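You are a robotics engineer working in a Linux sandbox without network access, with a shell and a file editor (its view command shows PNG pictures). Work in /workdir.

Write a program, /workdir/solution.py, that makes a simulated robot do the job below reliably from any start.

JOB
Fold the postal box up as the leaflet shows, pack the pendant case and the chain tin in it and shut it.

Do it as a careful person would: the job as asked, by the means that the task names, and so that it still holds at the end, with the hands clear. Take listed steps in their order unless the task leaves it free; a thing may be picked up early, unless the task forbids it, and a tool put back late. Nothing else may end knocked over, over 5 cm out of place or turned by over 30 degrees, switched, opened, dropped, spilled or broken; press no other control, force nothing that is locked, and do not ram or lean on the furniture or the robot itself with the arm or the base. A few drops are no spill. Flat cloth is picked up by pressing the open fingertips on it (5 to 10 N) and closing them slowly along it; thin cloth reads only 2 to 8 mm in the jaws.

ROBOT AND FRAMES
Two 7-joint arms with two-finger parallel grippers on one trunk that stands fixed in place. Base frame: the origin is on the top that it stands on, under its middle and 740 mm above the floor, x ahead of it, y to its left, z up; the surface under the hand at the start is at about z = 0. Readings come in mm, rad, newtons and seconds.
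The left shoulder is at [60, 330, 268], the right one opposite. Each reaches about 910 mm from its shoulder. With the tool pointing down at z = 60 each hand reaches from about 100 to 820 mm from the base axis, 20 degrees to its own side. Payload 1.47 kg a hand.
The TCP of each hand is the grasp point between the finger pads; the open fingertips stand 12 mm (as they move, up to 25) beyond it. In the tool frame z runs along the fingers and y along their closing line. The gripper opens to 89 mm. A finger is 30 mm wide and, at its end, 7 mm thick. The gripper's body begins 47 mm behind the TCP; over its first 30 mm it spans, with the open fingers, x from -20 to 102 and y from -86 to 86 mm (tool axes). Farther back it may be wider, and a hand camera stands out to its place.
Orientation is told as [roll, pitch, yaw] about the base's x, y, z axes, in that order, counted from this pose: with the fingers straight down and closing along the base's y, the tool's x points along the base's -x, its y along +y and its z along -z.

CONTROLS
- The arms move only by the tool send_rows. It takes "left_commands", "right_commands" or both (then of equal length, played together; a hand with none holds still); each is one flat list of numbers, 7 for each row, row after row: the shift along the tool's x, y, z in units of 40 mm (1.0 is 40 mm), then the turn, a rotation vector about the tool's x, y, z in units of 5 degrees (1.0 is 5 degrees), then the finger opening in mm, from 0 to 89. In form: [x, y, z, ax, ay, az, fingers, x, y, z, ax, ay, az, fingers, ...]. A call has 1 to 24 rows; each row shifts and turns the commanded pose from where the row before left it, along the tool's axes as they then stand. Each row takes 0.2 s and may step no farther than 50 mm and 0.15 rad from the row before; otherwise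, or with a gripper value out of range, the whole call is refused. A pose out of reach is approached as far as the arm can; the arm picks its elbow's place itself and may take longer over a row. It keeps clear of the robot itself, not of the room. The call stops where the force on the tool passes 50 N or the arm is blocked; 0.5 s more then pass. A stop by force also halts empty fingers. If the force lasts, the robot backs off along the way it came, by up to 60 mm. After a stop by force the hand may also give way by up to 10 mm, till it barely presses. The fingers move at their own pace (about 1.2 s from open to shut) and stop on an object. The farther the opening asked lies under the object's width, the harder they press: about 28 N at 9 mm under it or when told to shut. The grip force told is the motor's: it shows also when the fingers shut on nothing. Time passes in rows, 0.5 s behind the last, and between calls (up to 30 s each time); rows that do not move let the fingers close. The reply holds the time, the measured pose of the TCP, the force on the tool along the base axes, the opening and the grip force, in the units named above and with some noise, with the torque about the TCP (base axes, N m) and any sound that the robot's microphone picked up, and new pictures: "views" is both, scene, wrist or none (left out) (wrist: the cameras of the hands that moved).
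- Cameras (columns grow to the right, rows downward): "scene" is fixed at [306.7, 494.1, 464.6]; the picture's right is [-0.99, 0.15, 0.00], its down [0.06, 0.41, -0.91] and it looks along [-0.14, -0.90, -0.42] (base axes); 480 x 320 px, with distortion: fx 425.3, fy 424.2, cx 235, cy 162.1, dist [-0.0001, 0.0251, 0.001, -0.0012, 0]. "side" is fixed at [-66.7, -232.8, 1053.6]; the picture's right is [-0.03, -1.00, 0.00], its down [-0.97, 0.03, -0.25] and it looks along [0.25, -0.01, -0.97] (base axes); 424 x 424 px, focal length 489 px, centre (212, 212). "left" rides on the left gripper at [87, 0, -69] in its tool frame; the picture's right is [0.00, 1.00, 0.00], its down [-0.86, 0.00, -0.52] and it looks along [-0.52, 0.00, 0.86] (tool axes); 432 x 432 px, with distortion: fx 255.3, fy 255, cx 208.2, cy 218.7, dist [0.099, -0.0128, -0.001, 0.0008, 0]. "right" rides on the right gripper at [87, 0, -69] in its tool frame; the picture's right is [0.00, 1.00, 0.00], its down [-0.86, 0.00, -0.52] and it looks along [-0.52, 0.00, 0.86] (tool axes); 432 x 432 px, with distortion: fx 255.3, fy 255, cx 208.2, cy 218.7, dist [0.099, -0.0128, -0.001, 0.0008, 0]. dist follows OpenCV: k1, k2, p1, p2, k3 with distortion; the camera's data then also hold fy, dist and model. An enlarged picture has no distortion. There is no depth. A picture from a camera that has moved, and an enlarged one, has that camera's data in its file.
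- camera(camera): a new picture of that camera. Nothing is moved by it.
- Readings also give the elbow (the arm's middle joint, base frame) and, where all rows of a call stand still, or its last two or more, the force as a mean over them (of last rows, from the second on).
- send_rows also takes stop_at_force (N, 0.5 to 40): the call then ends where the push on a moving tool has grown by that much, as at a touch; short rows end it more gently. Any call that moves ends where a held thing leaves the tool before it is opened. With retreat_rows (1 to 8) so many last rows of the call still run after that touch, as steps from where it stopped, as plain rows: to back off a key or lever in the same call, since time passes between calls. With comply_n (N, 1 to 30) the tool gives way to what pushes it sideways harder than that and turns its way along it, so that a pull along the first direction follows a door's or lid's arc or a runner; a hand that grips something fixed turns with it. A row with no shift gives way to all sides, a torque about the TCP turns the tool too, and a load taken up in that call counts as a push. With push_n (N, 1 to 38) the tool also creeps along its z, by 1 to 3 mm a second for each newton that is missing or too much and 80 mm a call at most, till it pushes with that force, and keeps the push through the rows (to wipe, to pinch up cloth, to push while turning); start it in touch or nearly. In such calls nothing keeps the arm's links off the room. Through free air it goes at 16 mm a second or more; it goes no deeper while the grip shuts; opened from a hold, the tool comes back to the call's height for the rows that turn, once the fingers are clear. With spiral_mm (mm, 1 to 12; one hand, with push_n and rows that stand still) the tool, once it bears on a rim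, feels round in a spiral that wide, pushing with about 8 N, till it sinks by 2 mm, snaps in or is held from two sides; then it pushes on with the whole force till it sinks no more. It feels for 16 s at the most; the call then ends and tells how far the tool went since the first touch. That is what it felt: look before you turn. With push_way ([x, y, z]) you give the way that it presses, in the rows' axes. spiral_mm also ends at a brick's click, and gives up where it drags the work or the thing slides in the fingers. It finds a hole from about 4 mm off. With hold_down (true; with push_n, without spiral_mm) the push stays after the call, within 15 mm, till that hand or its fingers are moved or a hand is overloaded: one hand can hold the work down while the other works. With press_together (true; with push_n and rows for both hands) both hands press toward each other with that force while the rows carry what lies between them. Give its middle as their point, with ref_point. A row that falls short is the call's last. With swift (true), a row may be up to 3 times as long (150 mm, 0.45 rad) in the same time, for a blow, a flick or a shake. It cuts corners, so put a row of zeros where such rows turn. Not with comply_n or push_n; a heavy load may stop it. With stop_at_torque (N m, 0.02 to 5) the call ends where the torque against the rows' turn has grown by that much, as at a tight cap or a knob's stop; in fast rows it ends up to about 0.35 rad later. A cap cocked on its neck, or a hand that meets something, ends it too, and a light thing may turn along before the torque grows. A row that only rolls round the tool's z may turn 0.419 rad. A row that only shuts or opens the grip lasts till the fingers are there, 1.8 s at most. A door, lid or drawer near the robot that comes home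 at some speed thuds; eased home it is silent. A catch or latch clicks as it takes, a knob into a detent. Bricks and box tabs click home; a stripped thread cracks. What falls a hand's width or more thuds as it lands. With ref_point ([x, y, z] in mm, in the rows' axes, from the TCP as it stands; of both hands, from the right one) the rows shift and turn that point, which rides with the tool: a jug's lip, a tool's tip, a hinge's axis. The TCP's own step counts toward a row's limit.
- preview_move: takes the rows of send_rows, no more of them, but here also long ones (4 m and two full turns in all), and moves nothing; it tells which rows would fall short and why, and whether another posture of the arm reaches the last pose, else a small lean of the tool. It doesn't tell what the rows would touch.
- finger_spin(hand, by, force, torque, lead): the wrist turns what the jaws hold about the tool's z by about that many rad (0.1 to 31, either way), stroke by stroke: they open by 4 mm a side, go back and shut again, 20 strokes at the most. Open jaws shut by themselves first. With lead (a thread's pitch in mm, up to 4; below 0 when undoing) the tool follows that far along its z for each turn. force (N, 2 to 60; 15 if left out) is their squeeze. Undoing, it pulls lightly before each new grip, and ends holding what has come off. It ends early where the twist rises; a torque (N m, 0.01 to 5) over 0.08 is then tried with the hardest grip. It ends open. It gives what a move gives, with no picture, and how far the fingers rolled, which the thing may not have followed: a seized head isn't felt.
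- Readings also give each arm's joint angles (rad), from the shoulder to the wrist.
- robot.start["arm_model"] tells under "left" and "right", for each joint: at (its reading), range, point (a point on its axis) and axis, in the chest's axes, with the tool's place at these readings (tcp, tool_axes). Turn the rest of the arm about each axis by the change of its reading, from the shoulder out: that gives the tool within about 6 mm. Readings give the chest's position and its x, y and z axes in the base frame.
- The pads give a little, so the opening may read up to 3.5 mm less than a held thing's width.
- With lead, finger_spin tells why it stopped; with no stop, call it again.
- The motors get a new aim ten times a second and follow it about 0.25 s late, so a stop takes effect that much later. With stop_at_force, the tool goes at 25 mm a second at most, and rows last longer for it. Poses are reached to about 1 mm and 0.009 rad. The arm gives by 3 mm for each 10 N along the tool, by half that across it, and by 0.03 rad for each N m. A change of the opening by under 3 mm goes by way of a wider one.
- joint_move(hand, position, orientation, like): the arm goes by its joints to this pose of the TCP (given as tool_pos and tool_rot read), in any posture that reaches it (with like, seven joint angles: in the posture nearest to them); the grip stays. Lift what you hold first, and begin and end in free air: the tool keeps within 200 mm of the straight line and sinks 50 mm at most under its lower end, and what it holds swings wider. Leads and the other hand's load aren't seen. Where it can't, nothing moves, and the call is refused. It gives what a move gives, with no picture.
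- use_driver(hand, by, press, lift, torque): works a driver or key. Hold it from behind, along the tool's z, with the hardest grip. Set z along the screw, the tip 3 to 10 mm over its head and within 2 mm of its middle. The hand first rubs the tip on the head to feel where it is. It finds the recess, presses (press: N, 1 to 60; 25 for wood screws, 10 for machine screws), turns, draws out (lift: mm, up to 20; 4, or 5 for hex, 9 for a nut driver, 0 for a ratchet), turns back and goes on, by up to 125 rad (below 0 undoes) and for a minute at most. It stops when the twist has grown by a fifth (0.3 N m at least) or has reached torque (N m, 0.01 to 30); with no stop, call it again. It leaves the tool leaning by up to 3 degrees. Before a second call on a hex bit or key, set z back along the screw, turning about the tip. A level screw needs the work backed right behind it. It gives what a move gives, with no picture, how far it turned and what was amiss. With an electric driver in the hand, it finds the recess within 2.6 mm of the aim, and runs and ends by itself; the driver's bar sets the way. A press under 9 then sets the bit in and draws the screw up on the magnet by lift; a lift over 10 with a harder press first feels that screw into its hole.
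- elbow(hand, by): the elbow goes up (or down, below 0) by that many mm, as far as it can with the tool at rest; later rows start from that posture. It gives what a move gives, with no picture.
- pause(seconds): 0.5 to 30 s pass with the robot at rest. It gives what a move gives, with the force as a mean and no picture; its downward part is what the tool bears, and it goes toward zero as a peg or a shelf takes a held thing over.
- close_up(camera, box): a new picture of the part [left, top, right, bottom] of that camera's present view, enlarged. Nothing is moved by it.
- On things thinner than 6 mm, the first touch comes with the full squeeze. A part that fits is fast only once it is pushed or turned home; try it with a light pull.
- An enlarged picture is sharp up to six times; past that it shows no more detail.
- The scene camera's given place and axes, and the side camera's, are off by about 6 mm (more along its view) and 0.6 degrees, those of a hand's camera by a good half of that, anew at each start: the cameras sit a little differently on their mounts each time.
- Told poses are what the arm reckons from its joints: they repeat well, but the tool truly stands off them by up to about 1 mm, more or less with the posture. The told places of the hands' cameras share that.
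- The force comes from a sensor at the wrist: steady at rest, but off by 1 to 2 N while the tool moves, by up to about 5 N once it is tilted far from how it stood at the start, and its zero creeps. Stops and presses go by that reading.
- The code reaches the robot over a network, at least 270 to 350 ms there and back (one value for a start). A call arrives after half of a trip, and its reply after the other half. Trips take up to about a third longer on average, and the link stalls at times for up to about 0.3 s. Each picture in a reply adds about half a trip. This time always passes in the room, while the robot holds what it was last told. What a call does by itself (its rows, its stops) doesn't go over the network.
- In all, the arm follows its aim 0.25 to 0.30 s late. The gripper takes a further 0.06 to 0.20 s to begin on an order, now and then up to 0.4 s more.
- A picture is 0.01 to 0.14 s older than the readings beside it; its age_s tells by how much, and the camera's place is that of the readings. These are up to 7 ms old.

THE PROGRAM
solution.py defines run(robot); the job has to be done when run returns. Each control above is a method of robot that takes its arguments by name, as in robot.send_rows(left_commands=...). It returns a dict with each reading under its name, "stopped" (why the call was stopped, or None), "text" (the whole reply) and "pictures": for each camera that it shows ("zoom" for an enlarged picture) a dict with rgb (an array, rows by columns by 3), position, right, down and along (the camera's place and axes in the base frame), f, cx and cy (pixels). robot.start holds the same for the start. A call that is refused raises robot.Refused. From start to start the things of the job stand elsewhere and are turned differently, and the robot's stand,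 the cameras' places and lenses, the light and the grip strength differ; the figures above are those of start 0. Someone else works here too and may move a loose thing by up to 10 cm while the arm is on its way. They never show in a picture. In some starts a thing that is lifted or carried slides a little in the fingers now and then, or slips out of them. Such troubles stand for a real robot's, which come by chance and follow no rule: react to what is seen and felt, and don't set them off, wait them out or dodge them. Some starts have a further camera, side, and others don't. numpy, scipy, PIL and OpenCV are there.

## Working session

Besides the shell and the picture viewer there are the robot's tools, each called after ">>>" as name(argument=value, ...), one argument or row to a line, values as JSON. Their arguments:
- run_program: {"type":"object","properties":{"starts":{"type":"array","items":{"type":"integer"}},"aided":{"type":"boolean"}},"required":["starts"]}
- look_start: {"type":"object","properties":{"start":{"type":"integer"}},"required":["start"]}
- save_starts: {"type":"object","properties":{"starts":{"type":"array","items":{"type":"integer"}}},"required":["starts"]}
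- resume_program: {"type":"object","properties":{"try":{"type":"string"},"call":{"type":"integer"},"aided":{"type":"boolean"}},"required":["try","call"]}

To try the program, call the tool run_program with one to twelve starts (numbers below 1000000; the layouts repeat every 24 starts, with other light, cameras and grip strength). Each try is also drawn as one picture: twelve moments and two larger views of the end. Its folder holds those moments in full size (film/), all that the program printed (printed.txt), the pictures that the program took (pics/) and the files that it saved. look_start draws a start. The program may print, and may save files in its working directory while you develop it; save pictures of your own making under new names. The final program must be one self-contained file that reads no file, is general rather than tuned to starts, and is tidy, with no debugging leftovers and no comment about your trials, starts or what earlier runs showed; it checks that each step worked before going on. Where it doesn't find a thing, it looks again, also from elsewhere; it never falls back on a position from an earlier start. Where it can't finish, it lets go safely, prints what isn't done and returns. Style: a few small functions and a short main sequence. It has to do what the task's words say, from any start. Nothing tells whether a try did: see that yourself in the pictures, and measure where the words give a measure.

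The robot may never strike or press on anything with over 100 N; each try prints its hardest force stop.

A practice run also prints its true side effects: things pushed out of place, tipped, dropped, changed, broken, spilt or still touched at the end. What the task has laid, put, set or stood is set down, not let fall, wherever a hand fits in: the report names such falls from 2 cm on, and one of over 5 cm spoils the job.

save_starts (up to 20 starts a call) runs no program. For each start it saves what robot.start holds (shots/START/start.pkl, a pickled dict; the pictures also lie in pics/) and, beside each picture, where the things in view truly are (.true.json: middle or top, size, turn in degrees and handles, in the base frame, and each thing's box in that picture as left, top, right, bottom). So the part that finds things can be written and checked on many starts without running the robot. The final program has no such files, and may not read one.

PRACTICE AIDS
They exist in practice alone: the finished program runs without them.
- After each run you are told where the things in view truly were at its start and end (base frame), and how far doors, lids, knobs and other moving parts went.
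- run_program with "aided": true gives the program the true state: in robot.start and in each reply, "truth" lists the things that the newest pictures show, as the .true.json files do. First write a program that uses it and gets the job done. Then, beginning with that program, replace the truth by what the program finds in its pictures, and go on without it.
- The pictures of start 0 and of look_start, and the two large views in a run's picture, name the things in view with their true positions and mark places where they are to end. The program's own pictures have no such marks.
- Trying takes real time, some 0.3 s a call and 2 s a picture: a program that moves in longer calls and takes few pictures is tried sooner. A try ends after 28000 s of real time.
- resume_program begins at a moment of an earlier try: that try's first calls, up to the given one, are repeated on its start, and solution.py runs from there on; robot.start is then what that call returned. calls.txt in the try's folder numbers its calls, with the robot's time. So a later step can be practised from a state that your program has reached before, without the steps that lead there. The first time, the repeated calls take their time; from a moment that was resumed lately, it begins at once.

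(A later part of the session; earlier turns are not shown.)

```bash
cd /workdir; cat src/3_see.py src/4_room.py
```

```text
# ---------------------------------------------------------------- pictures

def chroma(rgb):
    """Log of red over green, log of blue over green, and log of green."""
    red, green, blue = np.moveaxis(np.log(cv2.GaussianBlur(rgb, (0, 0), 1.0) + 1), -1, 0)
    return np.stack([red - green, blue - green, green], axis=-1)


def table_colour(pictures):
    """The colour that one camera gives to the green table."""
    colours = np.vstack([chroma(p["rgb"].astype(np.float32))[::3, ::3].reshape(-1, 3) for p in pictures])
    colours = colours[colours[:, 2] > 3.9]
    greenness = -colours[:, :2].mean(axis=1)
    return np.median(colours[greenness > np.percentile(greenness, 92) - 0.03], axis=0)


class View:
    """A picture without distortion, sorted by colour against the table's green."""

    def __init__(self, camera, picture, table, mount):
        self.camera, self.mount = camera, mount
        self.lens = np.array([[picture["f"], 0, picture["cx"]], [0, picture.get("fy", picture["f"]), picture["cy"]], [0, 0, 1]])
        self.position = np.array(picture["position"], float)
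        self.axes = np.stack([picture[key] for key in ("right", "down", "along")], axis=1)
        rgb = cv2.undistort(picture["rgb"].astype(np.float32), self.lens, np.array(picture.get("dist", [0.0] * 5), float))
        red, blue, light = np.moveaxis(chroma(rgb) - [table[0], table[1], 0], -1, 0)
        self.seen = ndimage.binary_erosion(rgb.max(axis=-1) > 0, iterations=3)
        self.table = self.seen & (abs(red) < 0.07) & (abs(blue) < 0.07) & (light > 3.1)
        light = light - (np.median(light[self.table]) if self.table.sum() > 3000 else table[2])
        self.card = self.seen & (red > 0.11) & ((abs(red - blue - 0.27) < 0.1) & (light > -0.4) | (rgb[..., 0] > 240))
        self.wood = self.seen & (abs(red - blue - 0.52) < 0.14) & (light > -0.4)
        self.white = self.seen & (red > 0.06) & (red - blue < 0.24) & (light > 0.35)
        self.black = self.seen & (red > 0.06) & (blue > 0.085) & (light < 0.15)
        self.gaudy = self.seen & (red - blue > 1.0) & (light > -0.5)
        self.grey = self.seen & (light > -0.4) & (blue < 0.09)
        self.warmth = cv2.GaussianBlur(rgb[..., 0] * np.exp(-table[0]) - rgb[..., 1], (0, 0), 0.7).astype(np.float32)

    def placed(self, mount=None):
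        """Position and axes of the camera with its mount's error (mm and degrees) taken out."""
        mount = self.mount if mount is None else mount
        return self.position + self.axes @ mount[:3], self.axes @ Rotation.from_rotvec(np.radians(mount[3:])).as_matrix()

    def project(self, points, mount=None):
        position, axes = self.placed(mount)
        local = (points - position) @ axes
        return local[..., :2] / np.maximum(local[..., 2:], 10) * np.diag(self.lens)[:2] + self.lens[:2, 2]

    def on_level(self, pixels, height):
        """Where the rays through these pixels meet a level plane."""
        position, axes = self.placed()
        rays = np.c_[pixels, np.ones(len(pixels))] @ np.linalg.inv(self.lens).T @ axes.T
        return position + rays * (height - position[2]) / np.minimum(rays[:, 2:], -1e-3)


def sample(image, pixels):
    """The image at these pixels, 0 outside it."""
    pixels = np.clip(pixels, -9, 9999).astype(np.float32)
    return cv2.remap(image.astype(np.float32), pixels[..., 0], pixels[..., 1], cv2.INTER_LINEAR)


def silhouette(view, place, corners):
    mask = np.zeros(view.table.shape, np.uint8)
    for panel in corners:
        cv2.fillPoly(mask, [np.round(view.project(to_base(place, panel)) * 16).astype(np.int32)], 1, shift=4)
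    return mask


def find_edges(view, place, angles, reach):
    """Rim points that show against the table: their numbers, the pixels where the card's mid plane
    ends in the picture, and the outward directions there. Looks `reach` mm to either side."""
    corners, points, directions, normals = shape(angles)
    pixels, ahead, face = (view.project(to_base(place, points + step)) for step in (0, directions, normals * CARD / 2))
    outward = unit(ahead - pixels)[:, ::-1] * [1, -1]
    covered = sample(silhouette(view, place, corners), pixels[:, None] + outward[:, None] * np.c_[[-5, -2.5, 2.5, 5]])
    outward *= np.sign(covered[:, 1] - covered[:, 2])[:, None]
    chosen = np.flatnonzero(abs(covered @ [1, 1, -1, -1]) > 1.7)
    if len(chosen) == 0:
        return chosen, pixels[chosen], outward[chosen]
    pixels, outward, face = pixels[chosen], outward[chosen], face[chosen]
    half = abs(((face - pixels) * outward).sum(axis=1))
    scale = view.lens[0, 0] / np.linalg.norm(to_base(place, points[chosen]) - view.position, axis=1)
    steps = np.arange(-int(reach * scale.max()) - 6, int(reach * scale.max()) + 7)
    line = pixels[:, None] + outward[:, None] * (half[:, None] + steps)[..., None]
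    warmth = sample(view.warmth, line)
    fall = warmth[:, 2:-4] - warmth[:, 4:-2]
    allowed = sample(view.card, line)[:, :-6] * sample(view.table, line)[:, 6:] > 0.3
    allowed &= abs(steps[3:-3]) <= reach * scale[:, None] + 1
    best = np.argmax((fall * allowed / (1 + abs(steps[3:-3]) / 20))[:, 1:-1], axis=1) + 1
    before, peak, after = (fall[np.arange(len(best)), best + k] for k in (-1, 0, 1))
    found = allowed[np.arange(len(best)), best] & (peak > 4) & (peak >= np.maximum(before, after))
    offset = steps[best + 3] + 0.5 * (after - before) / np.maximum(2 * peak - before - after, 1e-3)
    return chosen[found], (pixels + outward * offset[:, None])[found], outward[found]


def mismatch(views, place, angles):
    """Pixels of table inside the box's outline and of card outside it, and the pixels that agree."""
    corners, wrong, right = shape(angles)[0], 0, 0
    for view in views:
        inside = silhouette(view, place, corners) > 0
        wrong += (view.table & inside).sum() + (view.card & ~inside).sum()
        right += (view.card & inside).sum()
    return wrong, right


class Tracker:
    """Fits the box to the hand cameras' views, and learns the errors of their mounts on the way."""

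    def __init__(self):
        self.mounts = np.zeros(12)
        self.certainty = np.diag(np.tile([2.2, 2.2, 5.0, 0.3, 0.3, 0.3], 2) ** -2.0)

    def mount(self, camera):
        return self.mounts.reshape(2, 6)[HANDS.index(camera)] if camera in HANDS else np.zeros(6)

    @staticmethod
    def residuals(state, angles, loose, views, edges):
        points = to_base(state[12:15], shape({**angles, **dict(zip(loose, state[15:]))})[1])
        mounts = dict(zip(HANDS, state[:12].reshape(2, 6)))
        return np.concatenate([((view.project(points[chosen], mounts[view.camera]) - pixels) * outward).sum(axis=1)
                               for view, (chosen, pixels, outward) in zip(views, edges)])

    def fit(self, views, place, angles, loose=(), reaches=(16, 10, 6, 3, 3), learn=False):
        """The place, the angles (those in `loose` may change) and how far off the place may be."""
        prior = np.r_[self.mounts, place, [angles.get(name, 0.0) for name in loose]]
        weight = np.diag(np.r_[np.zeros(12), np.r_[40, 40, 15, [12.0] * len(loose)] ** -2.0])
        weight[:12, :12] = self.certainty
        state = prior.copy()
        for reach in reaches:
            now = {**angles, **dict(zip(loose, state[15:]))}
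            for view in views:
                view.mount = state[:12].reshape(2, 6)[HANDS.index(view.camera)].copy()
            edges = [find_edges(view, state[12:15], now, reach) for view in views]
            errors = self.residuals(state, angles, loose, views, edges)
            slopes = np.array([self.residuals(state + 0.1 * step, angles, loose, views, edges) - errors
                               for step in np.eye(len(state))]).T / 0.1
            change = np.zeros(len(state))
            for width in (reach, reach / 2, reach / 4):
                trust = 0.15 / (1 + ((errors + slopes @ change) / width) ** 2) ** 2
                total = weight + slopes.T * trust @ slopes
                change = np.linalg.solve(total, weight @ (prior - state) - slopes.T * trust @ errors)
            state += change
        spread = np.linalg.inv(total)
        if learn:
            self.mounts[:], self.certainty = state[:12], np.linalg.inv(spread[:12, :12])
        doubt = np.sqrt(np.diag(spread)[12:15] @ [1, 1, 4])
        return state[12:15], {**angles, **dict(zip(loose, state[15:]))}, doubt
# ---------------------------------------------------------------- the room

CELL = 4.0
CORNER = np.array([-400.0, -900.0])
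GRID = np.stack(np.meshgrid(np.arange(290) * CELL + CORNER[0], np.arange(450) * CELL + CORNER[1], 0, indexing="ij"), -1)[:, :, 0]
# The robot's own columns and camera pole, as rods with two ends and a radius.
FIXTURES = np.array([(60, 330, 0, 60, 330, 270, 62), (60, -330, 0, 60, -330, 270, 62), (0, 0, 0, 0, 0, 50, 54),
                     (-100, 0, 90, 48, 0, 90, 40), (0, 0, 110, -138, 0, 690, 26)], float)
BOARD = np.array([(-50, -95, 9), (50, -95, 9), (50, 95, 9), (-50, 95, 9)], float)
SHELF_EDGE, SHELF_HEIGHT = 415.0, 600.0


def cells(points):
    index = np.clip(np.round((points[..., :2] - CORNER) / CELL).astype(int), 0, np.array(GRID.shape[:2]) - 1)
    return index[..., 0], index[..., 1]


def footprint(polygons, place):
    mask = np.zeros(GRID.shape[:2], np.uint8)
    for polygon in polygons:
        cv2.fillPoly(mask, [np.stack(cells(to_base(place, polygon))[::-1], -1).astype(np.int32)], 1)
    return mask > 0


def votes(views, kind, height=0.0):
    """For each cell, how many views show this kind of colour at this height."""
    total = np.zeros(GRID.shape[:2])
    for view in views:
        points = GRID + UP * height
        near = np.linalg.norm(points - view.position, axis=-1) < 2.7 * (view.position[2] - height)
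        total += near * (sample(getattr(view, kind), view.project(points)) > 0.5)
    return total


def search(evidence, polygons, yaws):
    """The place at which these polygons cover the most evidence, and the mean evidence there."""
    best = (None, -np.inf)
    for yaw in yaws:
        half = int(max(np.linalg.norm(polygon[:, :2], axis=1).max() for polygon in polygons) / CELL) + 1
        pattern = np.zeros((2 * half + 1,) * 2, np.uint8)
        for polygon in polygons:
            cv2.fillPoly(pattern, [np.round(to_base((0, 0, yaw), polygon)[:, 1::-1] / CELL + half).astype(np.int32)], 1)
        score = cv2.filter2D(evidence.astype(np.float32), -1, pattern / pattern.sum(), borderType=cv2.BORDER_CONSTANT)
        if score.max() > best[1]:
            best = np.r_[GRID[np.unravel_index(score.argmax(), score.shape)][:2], yaw], score.max()
    return best


def search_box(views, angles):
    """A rough place of the box anywhere on the table, or None."""
    evidence = np.where(votes(views, "table") > 0, -1.0, np.minimum(votes(views, "card") - 0.5 * votes(views, "white"), 2) / 2)
    place, score = search(evidence, shape(angles)[0], range(-180, 180, 5))
    return place if score > 0.3 else None


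def search_board(views):
    """The place of the wooden board that the things lie on, or None."""
    evidence = np.where(votes(views, "table", 9) > 0, -1.0, np.minimum(votes(views, "wood", 9), 1))
    place, score = search(evidence, [BOARD], range(0, 180, 3))
    return place if score > 0.25 else None


def fixture_gap(points):
    gap = np.inf
    for rod in FIXTURES:
        span, offset = rod[3:6] - rod[:3], points - rod[:3]
        offset -= np.clip(offset @ span / (span @ span), 0, 1)[..., None] * span
        gap = np.minimum(gap, np.sqrt((offset * offset).sum(-1)) - rod[6])
    return gap


class Room:
    """Where the table bears, and how far each place is from what stands on or around it."""

    def __init__(self, views, box_cover, board):
        table = (votes(views, "table") > 0) | ndimage.binary_dilation(box_cover, iterations=3) & (votes(views, "card") > 0)
        table |= fixture_gap(GRID) < 45
        on_board = footprint([BOARD], board) if board is not None else np.zeros_like(table)
        table = ndimage.binary_closing(table | ndimage.binary_dilation(on_board, iterations=4), iterations=2)
        drop = ~table & (votes(views, "black") > votes(views, "grey"))
        behind_robot = (fixture_gap(GRID) < 140) & (GRID[..., 0] < 60) & (votes(views, "gaudy") == 0)
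        patches, count = ndimage.label(~ndimage.binary_closing(table | drop | behind_robot, iterations=2))
        small = np.bincount(patches.ravel(), minlength=count + 1)[patches] * CELL ** 2 < 220 ** 2
        self.support = ndimage.distance_transform_edt(table) * CELL - ndimage.distance_transform_edt(~table) * CELL
        self.levels = [(height, ndimage.distance_transform_edt(~mask) * CELL - CELL / 2 if mask.any() else mask + 999.0)
                       for height, mask in ((30.0, on_board), (80.0, (patches > 0) & small), (999.0, (patches > 0) & ~small))]

    def things_gap(self, points):
        index = cells(points)
        return np.min([np.hypot(away[index], np.maximum(points[..., 2] - height, 0)) for height, away in self.levels], axis=0)

    def arm_gap(self, hand, balls):
        """Least gap between an arm (in one or many postures) and the room."""
        centres, radii = balls[0][..., UPPER_ARM:, :], balls[1][UPPER_ARM:]
        shelf = np.hypot(np.maximum(SHELF_EDGE - centres[..., 0], 0), np.maximum(SHELF_HEIGHT - centres[..., 2], 0))
        shoulder = np.linalg.norm(centres - SHOULDER[OTHER[hand]], axis=-1) - 115
        return (np.min([self.things_gap(centres), fixture_gap(centres), shelf, shoulder], axis=0) - radii).min(axis=-1)

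    def box_gap(self, places, angles):
        """Least gap between the box (at one or many places) and the room; flat card slips under the robot."""
        outline = box_points(angles)
        points = to_base(places, outline)
        gap = self.things_gap(points).min(axis=-1)
        if (outline[:, 2] > 5).any():
            gap = np.minimum(gap, fixture_gap(points[..., outline[:, 2] > 5, :]).min(axis=-1))
        return gap

    def bearing(self, places, points):
        """How far inside the table's edge the outermost of these points of the box frame lies."""
        return self.support[cells(to_base(places, np.array(points, float)))].min(axis=-1)
```

```bash
cd /workdir; cat src/5_steps.py src/6_plan.py
```

```text
# ---------------------------------------------------------------- the steps, in the frame of the box

HOVER = 115.0
PAD = 15.5
# The outer profile of a finger: thickness against distance from its end.
FINGER = np.array([(0, 0), (3, 0), (6, 3), (13, 10), (13, 40)], float)
SIDE_NAME = {1: "right", -1: "left"}


def above(pose, height=HOVER):
    return pose.moved(UP * (height - pose.tip[2]))


def on_card(spot, axes, height=CARD):
    """Shut fingers whose lowest edge rests on a level surface."""
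    return Pose(np.r_[spot[:2], height + abs(axes[2, 0]) * 15 + abs(axes[2, 1]) * 3.5], axes)


def hold(hand, pose, load):
    hand.reach(above(pose))
    hand.move([pose.moved(UP * 6)], step=25)
    hand.move([pose, pose.bearing(load)], step=4)
    hand.press(load, tolerance=4)


def let_go(hand, pose):
    hand.move([pose.moved(UP), pose.moved(UP * 12)], step=8)
    hand.move([pose.moved(UP * 12 - pose.axes[:, 2] * 100)])


def hold_behind(hand, crease, out, distance, lean, toward, camera):
    """Presses the blank down in line with a fold; the headings count from the one away from the fold."""
    pose = on_card(crease - heading(out) * distance, tool(out + 180 + camera, lean, out + 180 + toward))
    hold(hand, pose, UP * 32 - heading(out) * 4)
    return pose


def lift_edge(hand, crease, out, width, preload, angle):
    """Raises a flat panel by the friction of a fingertip pressed against its edge.
    Returns the pose function of that fingertip: distance from the crease, and height."""
    outward = heading(out)

    def at(distance, height):
        return Pose(crease + outward * (distance + PAD) + UP * height, tool(out))

    hand.reach(at(width + 8, HOVER))
    hand.move([at(width + 8, 10)], step=25)
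    hand.tare()
    hand.move([at(width + 8, 0).bearing(UP * 5)], step=4)
    tip, force = hand.feel()
    table = tip[2] - (force[2] < 1.5)
    load = UP * 2.5 + outward * preload
    hand.move([at(width + 4, table).bearing(UP * 2.5), at(width, table).bearing(UP * 2.5 + outward * 1.5),
               at(width, table).bearing(load)], step=4)
    extra = hand.press(load, tolerance=2.5)
    error = (hand.feel()[0] - at(width, table).tip) @ outward
    if abs(error) > 7:
        raise Upset("the fingertip did not meet the edge")
    arc = []
    for a in np.linspace(0, angle, 9)[1:]:
        radial, tangent = outward * cos(a) + UP * sin(a), UP * cos(a) - outward * sin(a)
        pose = at(width * cos(a) + 1.5 * sin(a), table + width * sin(a)).moved(extra)
        arc.append(pose.bearing(radial * preload - tangent * 210 / width))
    hand.move(arc)
    crease = crease + outward * error
    return at


def stand_up(hand, crease, out, width):
    """Lifts a short panel, gets under it and pushes it upright."""
    at, outward = lift_edge(hand, crease, out, width, 11, 38), heading(out)
    height = width * sin(38)
    hand.move([at(width * 0.85 + 4, height - 4), at(width + 6, height - 12), at(width + 6, 3)], step=6)
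    hand.move([at(width - 1, 3).bearing(outward * 7), at(width * 0.92, 12).bearing(outward * 7),
               at(width * 0.75, 21).bearing(outward * 5), at(width * 0.4, 25), at(0, 26)], step=6)
    return at


def overfold(hand, at, out, radius, angle, last_load):
    """Bends an upright panel on, so that it springs back to upright."""
    arc = [at(radius * cos(a) - 1.5 * sin(a), 1.5 + radius * sin(a) - 1.5 * cos(a)) for a in np.r_[125:angle:15, angle]]
    hand.move([pose.bearing(heading(out) * 2 + UP * 2) for pose in arc[:-1]] + [arc[-1].bearing(last_load)], step=6)


def fold_side(work, aid, side, along, **holding):
    out = 90 - 90 * side
    crease = np.array([86.5 * side, along, 0])
    held = hold_behind(aid, crease, out, **holding)
    at = stand_up(work, crease, out, 51.5)
    overfold(work, at, out, 38, 151, heading(out) * 4 + UP * 12)
    work.wait(9)
    work.move([at(30, 26), at(30, HOVER)], step=15)
    let_go(aid, held)


def pinch(hand, pose, opening):
    hand.reach(above(pose.opened(opening)))
    hand.move([above(pose.opened(opening), 65)])
    hand.move([pose.opened(opening)], step=12)
    hand.grip(0)


def unpinch(hand, pose, opening):
    hand.grip(opening)
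    hand.move([above(pose.opened(opening))], step=25)


def fold_ear(work, aid, side, end, lean, camera):
    """One hand pinches the side while the other sweeps its ear round, nearly flat against it."""
    held = Pose(np.array([86.5 * side, -47 * end, 24]), tool(-90 * end, lean, -90 * end))
    axes = tool(90 * end + camera, 8, 90 * end)

    def behind(angle, gap=0):
        ear = np.array([-side * sin(angle), end * cos(angle), 0])
        ahead = np.array([-side * cos(angle), -end * sin(angle), 0])
        back = gap + 1.5 + 13 * abs(ahead @ axes[:, 1]) + PAD * abs(ahead @ axes[:, 0])
        return Pose(np.array([86.5 * side, 68.3 * end, 16]) + 38 * ear - back * ahead, axes)

    pinch(aid, held, 50)
    work.reach(above(behind(-42, 5)))
    work.move([above(behind(-42, 5), 65)])
    work.move([behind(-42, 5)], step=12)
    work.move([behind(a) for a in np.r_[-30:170:15, 170]], step=7)
    work.move([behind(a) for a in range(150, 45, -15)], step=12)
    work.move([above(behind(60))], step=25)
    unpinch(aid, held, 50)


def raise_front(work, aid, lean, camera):
    crease, outward = np.array([0, -71.6, 0]), heading(-90)
    held = hold_behind(aid, crease, -90, 107.6, lean, 0, camera)
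    at = lift_edge(work, crease, -90, 107.4, 8, 42)
    work.move([at(84, 68), at(113, 57), at(115, 4)], step=8)
    arc = [at(107 * cos(a), min(45, 107 * sin(a) - 14)).bearing(outward * 4) for a in (18, 26, 34, 45, 60, 75)]
    work.move([at(105, 4).bearing(outward * 5)] + arc + [at(8, 45)], step=6)
    work.move([at(100, 45), at(100, 150)], step=15)
    let_go(aid, held)


def roll_front(work, aid, flip, lean, camera):
    """Open fingers roll the inner wall over the ears, pinch the double wall and press its tabs home."""

    def at(inward, height, tilt, grip):
        tip = np.array([0, -71.6 + inward - grip / 2 * cos(tilt), height - grip / 2 * sin(tilt)])
        return Pose(tip, tool(flip, tilt, -90), grip)

    def along(angle):
        return np.array([-cos(angle), sin(angle)])

    def touching(wall, bend):
        normal = along(wall + bend + 90)
        profile = FINGER @ [[cos(25), sin(25)], [-sin(25), cos(25)]]
        spot = [0, 1.5] + 51.6 * along(wall) + 6.8 * along(wall + 0.7 * bend) + 41 * along(wall + bend) - 1.5 * normal
        return at(*(spot - profile[np.argmax(profile @ normal)]), 25, 50)

    held = hold_behind(aid, np.array([0, -71.6, 0]), -90, 107.6, lean, 0, camera)
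    work.reach(above(at(-112, 60, 25, 50), 150))
    work.move([at(-112, 60, 25, 50)], step=25)
    roll = ((45, 15), (58, 18), (70, 22), (80, 28), (84, 42), (82, 58), (81, 74), (80, 90))
    work.move([touching(*angles) for angles in roll] + [at(37, 52, 20, 48), at(35, 40, 14, 44)], step=5, swing=2.3)
    nearer = held.moved([0, -29, 0])
    aid.move([held.moved(UP * 5), nearer.moved(UP * 5), nearer], step=10)
    aid.move([nearer.bearing(UP * 28)], step=4)
    aid.press(UP * 28, tolerance=4)
    work.move([at(31, 30, 9, 37), at(28, 20, 4, 33), at(27, 10, 0, 29), at(21, 12, 0, 23), at(15, 14, 0, 17)], step=5, swing=2.3)
    wall = Pose(np.array([0, -68.2, 15]), tool(flip))
    work.move([wall, wall])
    work.grip(0)
    let_go(aid, nearer)
    work.move([wall.moved(-2 * UP).bearing(UP * 12)], step=4)
    work.grip(30)
    work.move([above(wall.opened(30), 75)], step=25)
    top = Pose(np.array([0, -66, WALL_TOP]), tool(flip))
    work.grip(0)
    work.move([top.moved(UP * 7)])
    work.move([top, top.bearing(UP * 28)], step=2.5)
    work.move([top.moved(UP * 2), above(top)], step=15)


def fold_wing(work, aid, side, **holding):
    out = 90 - 90 * side
    crease = np.array([82 * side, 202, 0])
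    held = hold_behind(aid, crease, out, **holding)
    at = stand_up(work, crease, out, 43)
    overfold(work, at, out, 33, 168, heading(out) + UP * 4)
    work.wait(2)
    work.move([at(-10, 35), at(25, 35), at(25, HOVER)], step=15)
    let_go(aid, held)


def fold_flap(work, aid, **holding):
    """The flap is bent only to upright: what springs back of it keeps the lid shut."""
    crease = np.array([0, 255.7, 0])
    held = hold_behind(aid, crease, 90, **holding)
    at = stand_up(work, crease, 90, 42.8)
    work.move([at(35, 26), at(35, HOVER)], step=15)
    let_go(aid, held)


def front_edge(inward, height, lean):
    """Shut fingers that lean out over the front wall, given by their inner edge."""
    axes = tool(-90, lean, -90)
    return Pose(np.array([0, inward, height]) + PAD * axes[:, 0], axes)


def hold_front(hand, lean):
    pose = front_edge(-68.2 + 31 * cos(lean), WALL_TOP + 31 * sin(lean), lean)
    hold(hand, pose, [0, -1, 22])
    return pose


def raise_back(work, aid, side, lean):
    """Swings the back wall up by a wing of the lid, and leads it back as far as it springs."""

    def wing(angle, grip, back=0):
        axes = tool(90, 30 - angle * 0.8, 90)
        tip = np.array([82 * side, 71.6 + 131 * cos(angle) - PAD * sin(angle), 1.5 + 131 * sin(angle) + PAD * cos(angle)])
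        return Pose(tip - back * axes[:, 2], axes, grip)

    held = hold_front(aid, lean)
    work.reach(above(wing(0, 36, 55)))
    work.move([wing(0, 36, 55)])
    work.move([wing(0, 36)], step=10)
    work.grip(0)
    work.move([wing(a, 0) for a in range(5, 76, 5)], step=10)
    work.move([wing(a, 0) for a in (65, 55, 42)], step=15)
    work.grip(36)
    work.move([wing(42, 36, 90)], step=20)
    let_go(aid, held)


def shut_lid(work, aid, flip):
    """One hand brings the lid over and straddles the back corner; the other tucks the flap in."""
    back_crease, lid_crease = np.array([71.6, 1.5]), np.array([71.6, 52.6])

    def at(spot, lean):
        return Pose(np.array([0, spot[0] + 40 * cos(lean), spot[1] - 40 * sin(lean)]), tool(flip, lean, 90), 80)

    def under(crease, distance, angle):
        normal = np.array([sin(angle), -cos(angle)])
        profile = FINGER[:4] @ [[-cos(38), sin(38)], [sin(38), cos(38)]]
        touching = profile[3 if angle < 60 else np.argmin(profile @ normal)]
        return at(crease + distance * heading(angle)[:2] + 1.5 * normal - touching, 38)

    def lid(ajar, load=(0, 0, 0)):
        lean = min(38, ajar + 15)
        spot = 73.6 - 80 * cos(lean)
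        return at((spot, 52.6 + (1.5 + (71.6 - spot) * sin(ajar)) / cos(ajar)), lean).bearing(load)

    def flap(ajar, bend, distance, lean, load=(0, 0, 0)):
        a, b = 180 - ajar, 180 - ajar + bend
        spot = lid_crease + 133.1 * heading(a)[:2] + distance * heading(b)[:2] + 1.5 * heading(b - 90)[:2]
        return front_edge(*spot, lean).bearing(load)

    held = hold_front(aid, 35)
    work.reach(above(under(back_crease, 250, 30), 215))
    work.move([under(back_crease, *spot) for spot in ((250, 30), (195, 27), (171, 30))], step=15)
    work.move([under(back_crease, *spot) for spot in ((171, 42), (170, 55), (168, 68), (167, 82))]
              + [under(lid_crease, *spot) for spot in ((113, 97), (106, 112))], step=10)
    work.move([under(lid_crease, 97, 127), under(lid_crease, 88, 137)], step=6)
    aid.move([held, held.moved(UP * 4), front_edge(-115, 80, 35), front_edge(-120, 125, 35)], step=10)
    work.move([lid(32, (0, 1, 2)), lid(25, (0, 1, 2))], step=5)
    aid.move([flap(25, 25, 36, 35)], step=10)
    aid.move([flap(25, 45, 34, 35), flap(25, 62, 33, 33, (0, -1, 1)), flap(25, 80, 33, 28, (0, -3, 1))], step=5)
    tuck = (0, -3, 0)
    work.move([lid(24, (0, 2, 1))], step=4, partner=[flap(24, 95, 33, 22, tuck), flap(24, 108, 33, 15, tuck)])
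    work.move([lid(19, (0, 2.5, 2))], step=3, partner=[flap(19, 108, 29, 15, tuck)])
    work.move([lid(14, (0, 2.5, 4))], step=3, partner=[flap(14, 104, 17, 15, tuck)])
    work.move([lid(12, (0, 0, 3))], step=4, partner=[front_edge(-80, 70, 15)])
    aid.move([front_edge(-110, HOVER, 15)], step=20)
    work.move([lid(ajar, (0, 1, 5)) for ajar in (8, 4, 2)], step=3)
    work.move([lid(3), at((2, 66), 15), at((20, 130), 15)], step=8)


def press_lid(work, aid, camera):
    """A fingertip that bridges lid and front wall brings the lid down flush."""
    pose = Pose(np.array([0, -60, WALL_TOP]), tool(camera))
    work.reach(above(pose))
    work.move([pose.moved(UP * 22)], step=20)
    work.move([pose, pose.bearing(UP * 16)], step=3)
    work.move([pose.moved(UP * 3), above(pose)], step=15)


def set_down(work, aid, slot, camera, lean, width):
    """Lowers a held thing onto the floor of the box and lets it go."""
    axes = tool(camera, lean, camera)
    pose = on_card((38 * slot, 2), axes, CARD + 4)._replace(grip=width)
    work.reach(above(pose, 95))
    work.move([pose.moved(UP * 16)], step=15)
    work.lower(pose.moved(-4 * UP))
    work.grip(width + 12)
    work.move([above(pose.opened(width + 12))], step=20)


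Step = namedtuple("Step", "name act options result")
STEEP = [dict(lean=lean, camera=camera) for lean, camera in product((27, 35), (0,))]


def varied(options, **choices):
    return [{**option, **dict(zip(choices, values))} for values in product(*choices.values()) for option in options]


def holds(*distances):
    leans = [dict(lean=lean, toward=toward) for lean, toward in ((20, 0), (0, 0), (22, 45), (22, -45), (25, 85), (25, -85), (32, 0))]
    return varied(leans, distance=distances, camera=(0, 45, -45, 90, -90, 130, -130))


SIDES = [Step(f"{name} side", partial(fold_side, side=side), varied(holds(108, 130), along=(0, 35, -35)),
              {f"{name} side": 90, f"{name} front ear": -25, f"{name} back ear": -25}) for side, name in SIDE_NAME.items()]
EARS = [Step(f"{name} {word} ear", partial(fold_ear, side=side, end=end),
             varied([{}], lean=(15, 25), camera=(0, 30, -30, 60, -60)), {f"{name} {word} ear": 85})
        for side, name in SIDE_NAME.items() for end, word in ((-1, "front"), (1, "back"))]
FRONT = Step("front wall", raise_front, STEEP, {"front wall": 45, "wall top": 8, "inner wall": 8})
ROLL = Step("inner wall", roll_front, varied(STEEP, flip=(0, 180)), {"front wall": 90, "wall top": 90, "inner wall": 90})
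WINGS = [Step(f"{name} wing", partial(fold_wing, side=side), holds(110, 128), {f"{name} wing": 90}) for side, name in SIDE_NAME.items()]
FLAP = Step("flap", fold_flap, holds(80, 100), {"flap": 45})
BACK = Step("back wall", raise_back, varied([{}], lean=(35, 25), side=(1, -1)), {"back wall": 29})
SHUT = Step("lid", shut_lid, varied([{}], flip=(0, 180)), {"back wall": 90, "lid": 88, "flap": 90})
FLUSH = Step("lid's edge", press_lid, varied([{}], camera=(-90, 90, -60, -120, 60, 120)), {"lid": 90})
# ---------------------------------------------------------------- planning

FLOOR_SPOTS = [(50, -40, 0), (-50, -40, 0), (50, 95, 0), (-50, 95, 0)]


class Sketch:
    """Stands in for a hand and notes the poses that a step would take it through."""

    def __init__(self):
        self.poses, self.company, self.partner = [], [], None

    def move(self, poses, partner=(), **_):
        for hand, way in ((self, poses), (self.partner, partner)):
            for pose in way:
                hand.poses.append(pose)
                hand.company.append(max(len(hand.partner.poses) - 1, 0))

    def reach(self, pose):
        self.move([pose])

    lower = reach

    def grip(self, opening):
        self.move([self.poses[-1].opened(opening)])

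    def feel(self):
        return self.poses[-1].tip, np.asarray(self.poses[-1].load)

    def press(self, load, tolerance):
        return np.zeros(3)

    def tare(self):
        pass

    def wait(self, seconds):
        pass


def hand_at(pose):
    balls = hand_balls(pose.grip)
    return pose.tcp + balls[:, :3] @ pose.axes.T, balls[:, 3]


def thin_out(poses):
    """A few poses that span them all, and for each pose the number of the nearest of those."""
    balls = np.array([hand_at(pose)[0] for pose in poses])
    apart = np.linalg.norm(balls[:, None] - balls, axis=-1).max(axis=-1)
    kept = [int(apart.max(axis=1).argmax())]
    while apart[kept].min(axis=0).max() > 22:
        kept.append(int(apart[kept].min(axis=0).argmax()))
    return [poses[k] for k in kept], apart[kept].argmin(axis=0)


Draft = namedtuple("Draft", "option firsts tracks pairs loaded hand_gap")


def draft(act, option):
    """What one way of doing a step asks of the working hand and of the aiding one."""
    work, aid = Sketch(), Sketch()
    work.partner, aid.partner = aid, work
    act(work, aid, **option)
    used = [hand for hand in (work, aid) if hand.poses]
    tracks, nearest = zip(*(thin_out(hand.poses) for hand in used))
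    pairs = set()
    if aid.poses:
        pairs = set(enumerate(work.company)) | {(i, j) for j, i in enumerate(aid.company)}
    hand_gap = min((gaps_between(hand_at(work.poses[i]), hand_at(aid.poses[j])).min() for i, j in pairs), default=99)
    loaded = [pose.tip for hand in used for pose in hand.poses if pose.load[2] > 10]
    return Draft(option, [hand.poses[0] for hand in used], tracks, {(nearest[0][i], nearest[1][j]) for i, j in pairs},
                 loaded, hand_gap)


DRAFTS = {}


def drafts(step):
    key = step.name, repr(step.options)
    if key not in DRAFTS:
        DRAFTS[key] = [d for d in (draft(step.act, option) for option in step.options) if d.hand_gap > 8]
    return DRAFTS[key]


def track_slack(room, hand, track, places, least):
    """For each place of the box, how many mm a hand has to spare all along a track."""
    slack = np.full(len(places), 99.0)
    for pose in track:
        live = np.flatnonzero(slack >= least)
        joints, spare = solve(hand, pose.seen_from(places[live]))
        slack[live] = np.minimum(slack[live], spare * 250)
        fits = slack[live] >= least
        gap = room.arm_gap(hand, body(hand, joints[fits], pose.grip))
        slack[live[fits]] = np.minimum(slack[live[fits]], gap)
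    return slack


def track_bodies(hand, track, places):
    return [body(hand, solve(hand, pose.seen_from(places))[0], pose.grip) for pose in track]


def arms_gap(plan, hand, places):
    """Least gap between the two arms during a step; the hands' own gap is settled in the draft."""
    work, aid = (track_bodies(h, track, places) for h, track in zip((hand, OTHER[hand]), plan.tracks))
    least = np.full(len(places), 99.0)
    for i, j in plan.pairs:
        gaps = gaps_between(work[i], aid[j])
        gaps[:, ARM_PARTS:, ARM_PARTS:] = 99
        least = np.minimum(least, gaps.min(axis=(1, 2)))
    return least


def step_slack(room, step, angles, places, least, enough, barred=()):
    """For each place of the box, the slack of the best way to do a step there, and that way."""
    best, ways, known = np.full(len(places), -99.0), [None] * len(places), {}
    room_slack = np.where(room.box_gap(places, {**angles, **step.result}) >= 2, 99.0, -99.0)
    for plan, hand in product(drafts(step), HANDS):
        if (step.name, repr(plan.option), hand) in barred:
            continue
        slack = np.minimum(room_slack, room.bearing(places, plan.loaded or [(0, 0, 0)]))
        for h, track in zip((hand, OTHER[hand]), plan.tracks):
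            key = h, b"".join(pose.tip.tobytes() + pose.axes.tobytes() for pose in track)
            values = known.setdefault(key, np.full(len(places), np.nan))
            new = np.isnan(values) & (slack >= least) & (best < enough)
            if new.any():
                values[new] = track_slack(room, h, track, places[new], least)
            slack = np.minimum(slack, np.nan_to_num(values, nan=-99))
        better = np.flatnonzero((slack >= least) & (slack > best + 2) & (best < enough))
        if plan.pairs and len(better):
            slack[better] = np.minimum(slack[better], arms_gap(plan, hand, places[better]))
        for k in better[slack[better] > best[better] + 2]:
            best[k], ways[k] = slack[k], (plan, hand)
    return best, ways


Handle = namedtuple("Handle", "hand pose turns")


def handles(angles):
    """The ways to move the box: by a pinch on a wall that stands, or else by a fingertip pressed on the blank."""
    spots = [((86.5 * side, 0, 22), 90) for side, name in SIDE_NAME.items() if 70 < angles.get(f"{name} side", 0) < 110]
    if angles.get("inner wall", 0) > 80:
        spots.append(((0, -68.2, 20), 0))
    poses = [Pose(np.array(spot), tool(camera + flip, lean, camera + flip))
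             for (spot, camera), flip, lean in product(spots, (0, 180), (0, 18, -18))]
    if poses:
        return [Handle(hand, pose, True) for pose, hand in product(poses, HANDS)]
    spots = (0, 0), (0, 190), (0, -115), (65, 0), (-65, 0)
    poses = [on_card(spot, tool(camera, lean, camera)) for spot, camera, lean in product(spots, (0, 90, 180, 270), (0, 22))]
    return [Handle(hand, pose, False) for pose, hand in product(poses, HANDS)]


class Roads:
    """The cheapest ways to slide the box from its place to every other place on a lattice."""

    def __init__(self, room, place, angles, least):
        self.handles = handles(angles)
        turns = self.handles[0].turns
        pitch = 20 if turns else 10
        axes = [p + pitch * np.arange(min(np.ceil((low - p) / pitch), 0) - 1, max((high - p) // pitch, 0) + 2)
                for p, low, high in ((place[0], 60, 520), (place[1], -560, 560))]
        lattice = np.stack(np.meshgrid(*axes, place[2] + 7.5 * np.arange(48 if turns else 1), indexing="ij"), -1)
        box_gap = self.box_gaps(room, lattice, angles, place)
        number = np.where(box_gap > -99, np.cumsum(box_gap > -99).reshape(box_gap.shape) - 1, -1)
        self.places, box_gap = lattice[number >= 0], box_gap[number >= 0]
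        overhang = np.clip(-room.bearing(self.places, np.vstack(shape(angles)[0])), 0, 100)
        count, links = len(self.places), list(self.neighbours(number, pitch))
        starts, ends, lengths = (np.concatenate(part) for part in zip(*links))
        rows, columns, costs = [], [], []
        for layer, handle in enumerate(self.handles, 1):
            track = [handle.pose.opened(45 * turns), above(handle.pose.opened(45 * turns))]
            slack = track_slack(room, handle.hand, track, self.places, least)
            if not turns:
                slack = np.minimum(slack, room.bearing(self.places, [handle.pose.tip]) - 20)
            toll = 1 + overhang / 100 + np.clip(25 - box_gap, 0, 25) ** 2 / 60 + np.clip(20 - slack, 0, 20) / 10
            open_, held = (slack[starts] >= least) & (slack[ends] >= least), np.flatnonzero(slack >= least)
            rows += [starts[open_] + layer * count, held]
            columns += [ends[open_] + layer * count, held + layer * count]
            costs += [(lengths * (toll[starts] + toll[ends]) / 2)[open_], np.full(len(held), 120 + 100 * (handle.pose.axes[2, 2] > -0.99))]
        size = count * (len(self.handles) + 1)
        graph = sparse.csr_matrix((np.concatenate(costs), (np.concatenate(rows), np.concatenate(columns))), (size, size))
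        here = np.linalg.norm(self.places - place, axis=1).argmin()
        cost, self.before = dijkstra(graph, directed=False, indices=here, return_predecessors=True)
        self.cost, self.box_gap = cost[:count], box_gap

    @staticmethod
    def box_gaps(room, lattice, angles, place):
        """The box's gap at each place of the lattice; -99 where it may not be."""
        places = lattice.reshape(-1, 3)
        gaps = np.full(len(places), -99.0)
        live = room.bearing(places, FLOOR_SPOTS) >= min(5, room.bearing(place, FLOOR_SPOTS) - 1)
        least = min(6, room.box_gap(place, angles) - 0.5)
        live[live] = room.things_gap(to_base(places[live], np.vstack(shape(angles)[0])[::3])).min(axis=1) >= least
        for part in np.array_split(np.flatnonzero(live), 20):
            gaps[part] = room.box_gap(places[part], angles)
        gaps = np.where(gaps >= least, gaps, -99).reshape(lattice.shape[:3])
        gaps[[0, -1]], gaps[:, [0, -1]] = -99, -99
        return gaps

    @staticmethod
    def neighbours(number, pitch):
        for move in product((-1, 0, 1), (-1, 0, 1), (-1, 0, 1) if number.shape[2] > 1 else (0,)):
            if move > (0, 0, 0):
                beside = np.roll(number, move, axis=(0, 1, 2))
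                both = (number >= 0) & (beside >= 0)
                yield number[both], beside[both], np.full(both.sum(), np.linalg.norm(np.multiply(move, (pitch, pitch, 22))))

    def legs(self, goal):
        """The way to one place, as handles with the places that each takes the box through."""
        chain = [goal]
        while self.before[chain[-1]] >= 0:
            chain.append(self.before[chain[-1]])
        legs, last = [], 0
        for layer, index in (divmod(node, len(self.places)) for node in chain[::-1]):
            if layer and not last:
                legs.append((self.handles[layer - 1], []))
            if layer:
                legs[-1][1].append(self.places[index])
            last = layer
        return legs


def best_place(room, roads, stages, angles, least, barred):
    """The number of the reachable place at which the most of the coming steps can be done, or None."""
    live = np.flatnonzero(np.isfinite(roads.cost) & (roads.cost > 0) & (roads.box_gap >= min(least, 10)))
    slack, done = np.full(len(roads.places), 40.0), 0
    for stage in stages:
        if len(live) > 4000:
            live = live[np.linspace(0, len(live) - 1, 4000).astype(int)]
        slacks = np.array([step_slack(room, step, angles, roads.places[live], least, 25, barred)[0] for step in stage])
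        count = (slacks >= least).sum(axis=0)
        if not count.any():
            break
        slack[live] = np.minimum(slack[live], np.where(slacks >= least, slacks, 99).min(axis=0))
        live, done = live[count == count.max()], done + count.max()
        if count.max() < len(stage):
            break
        for step in stage:
            angles = {**angles, **step.result}
    return live[np.argmin(roads.cost[live] - 30 * np.minimum(slack[live], 25))] if done else None
```

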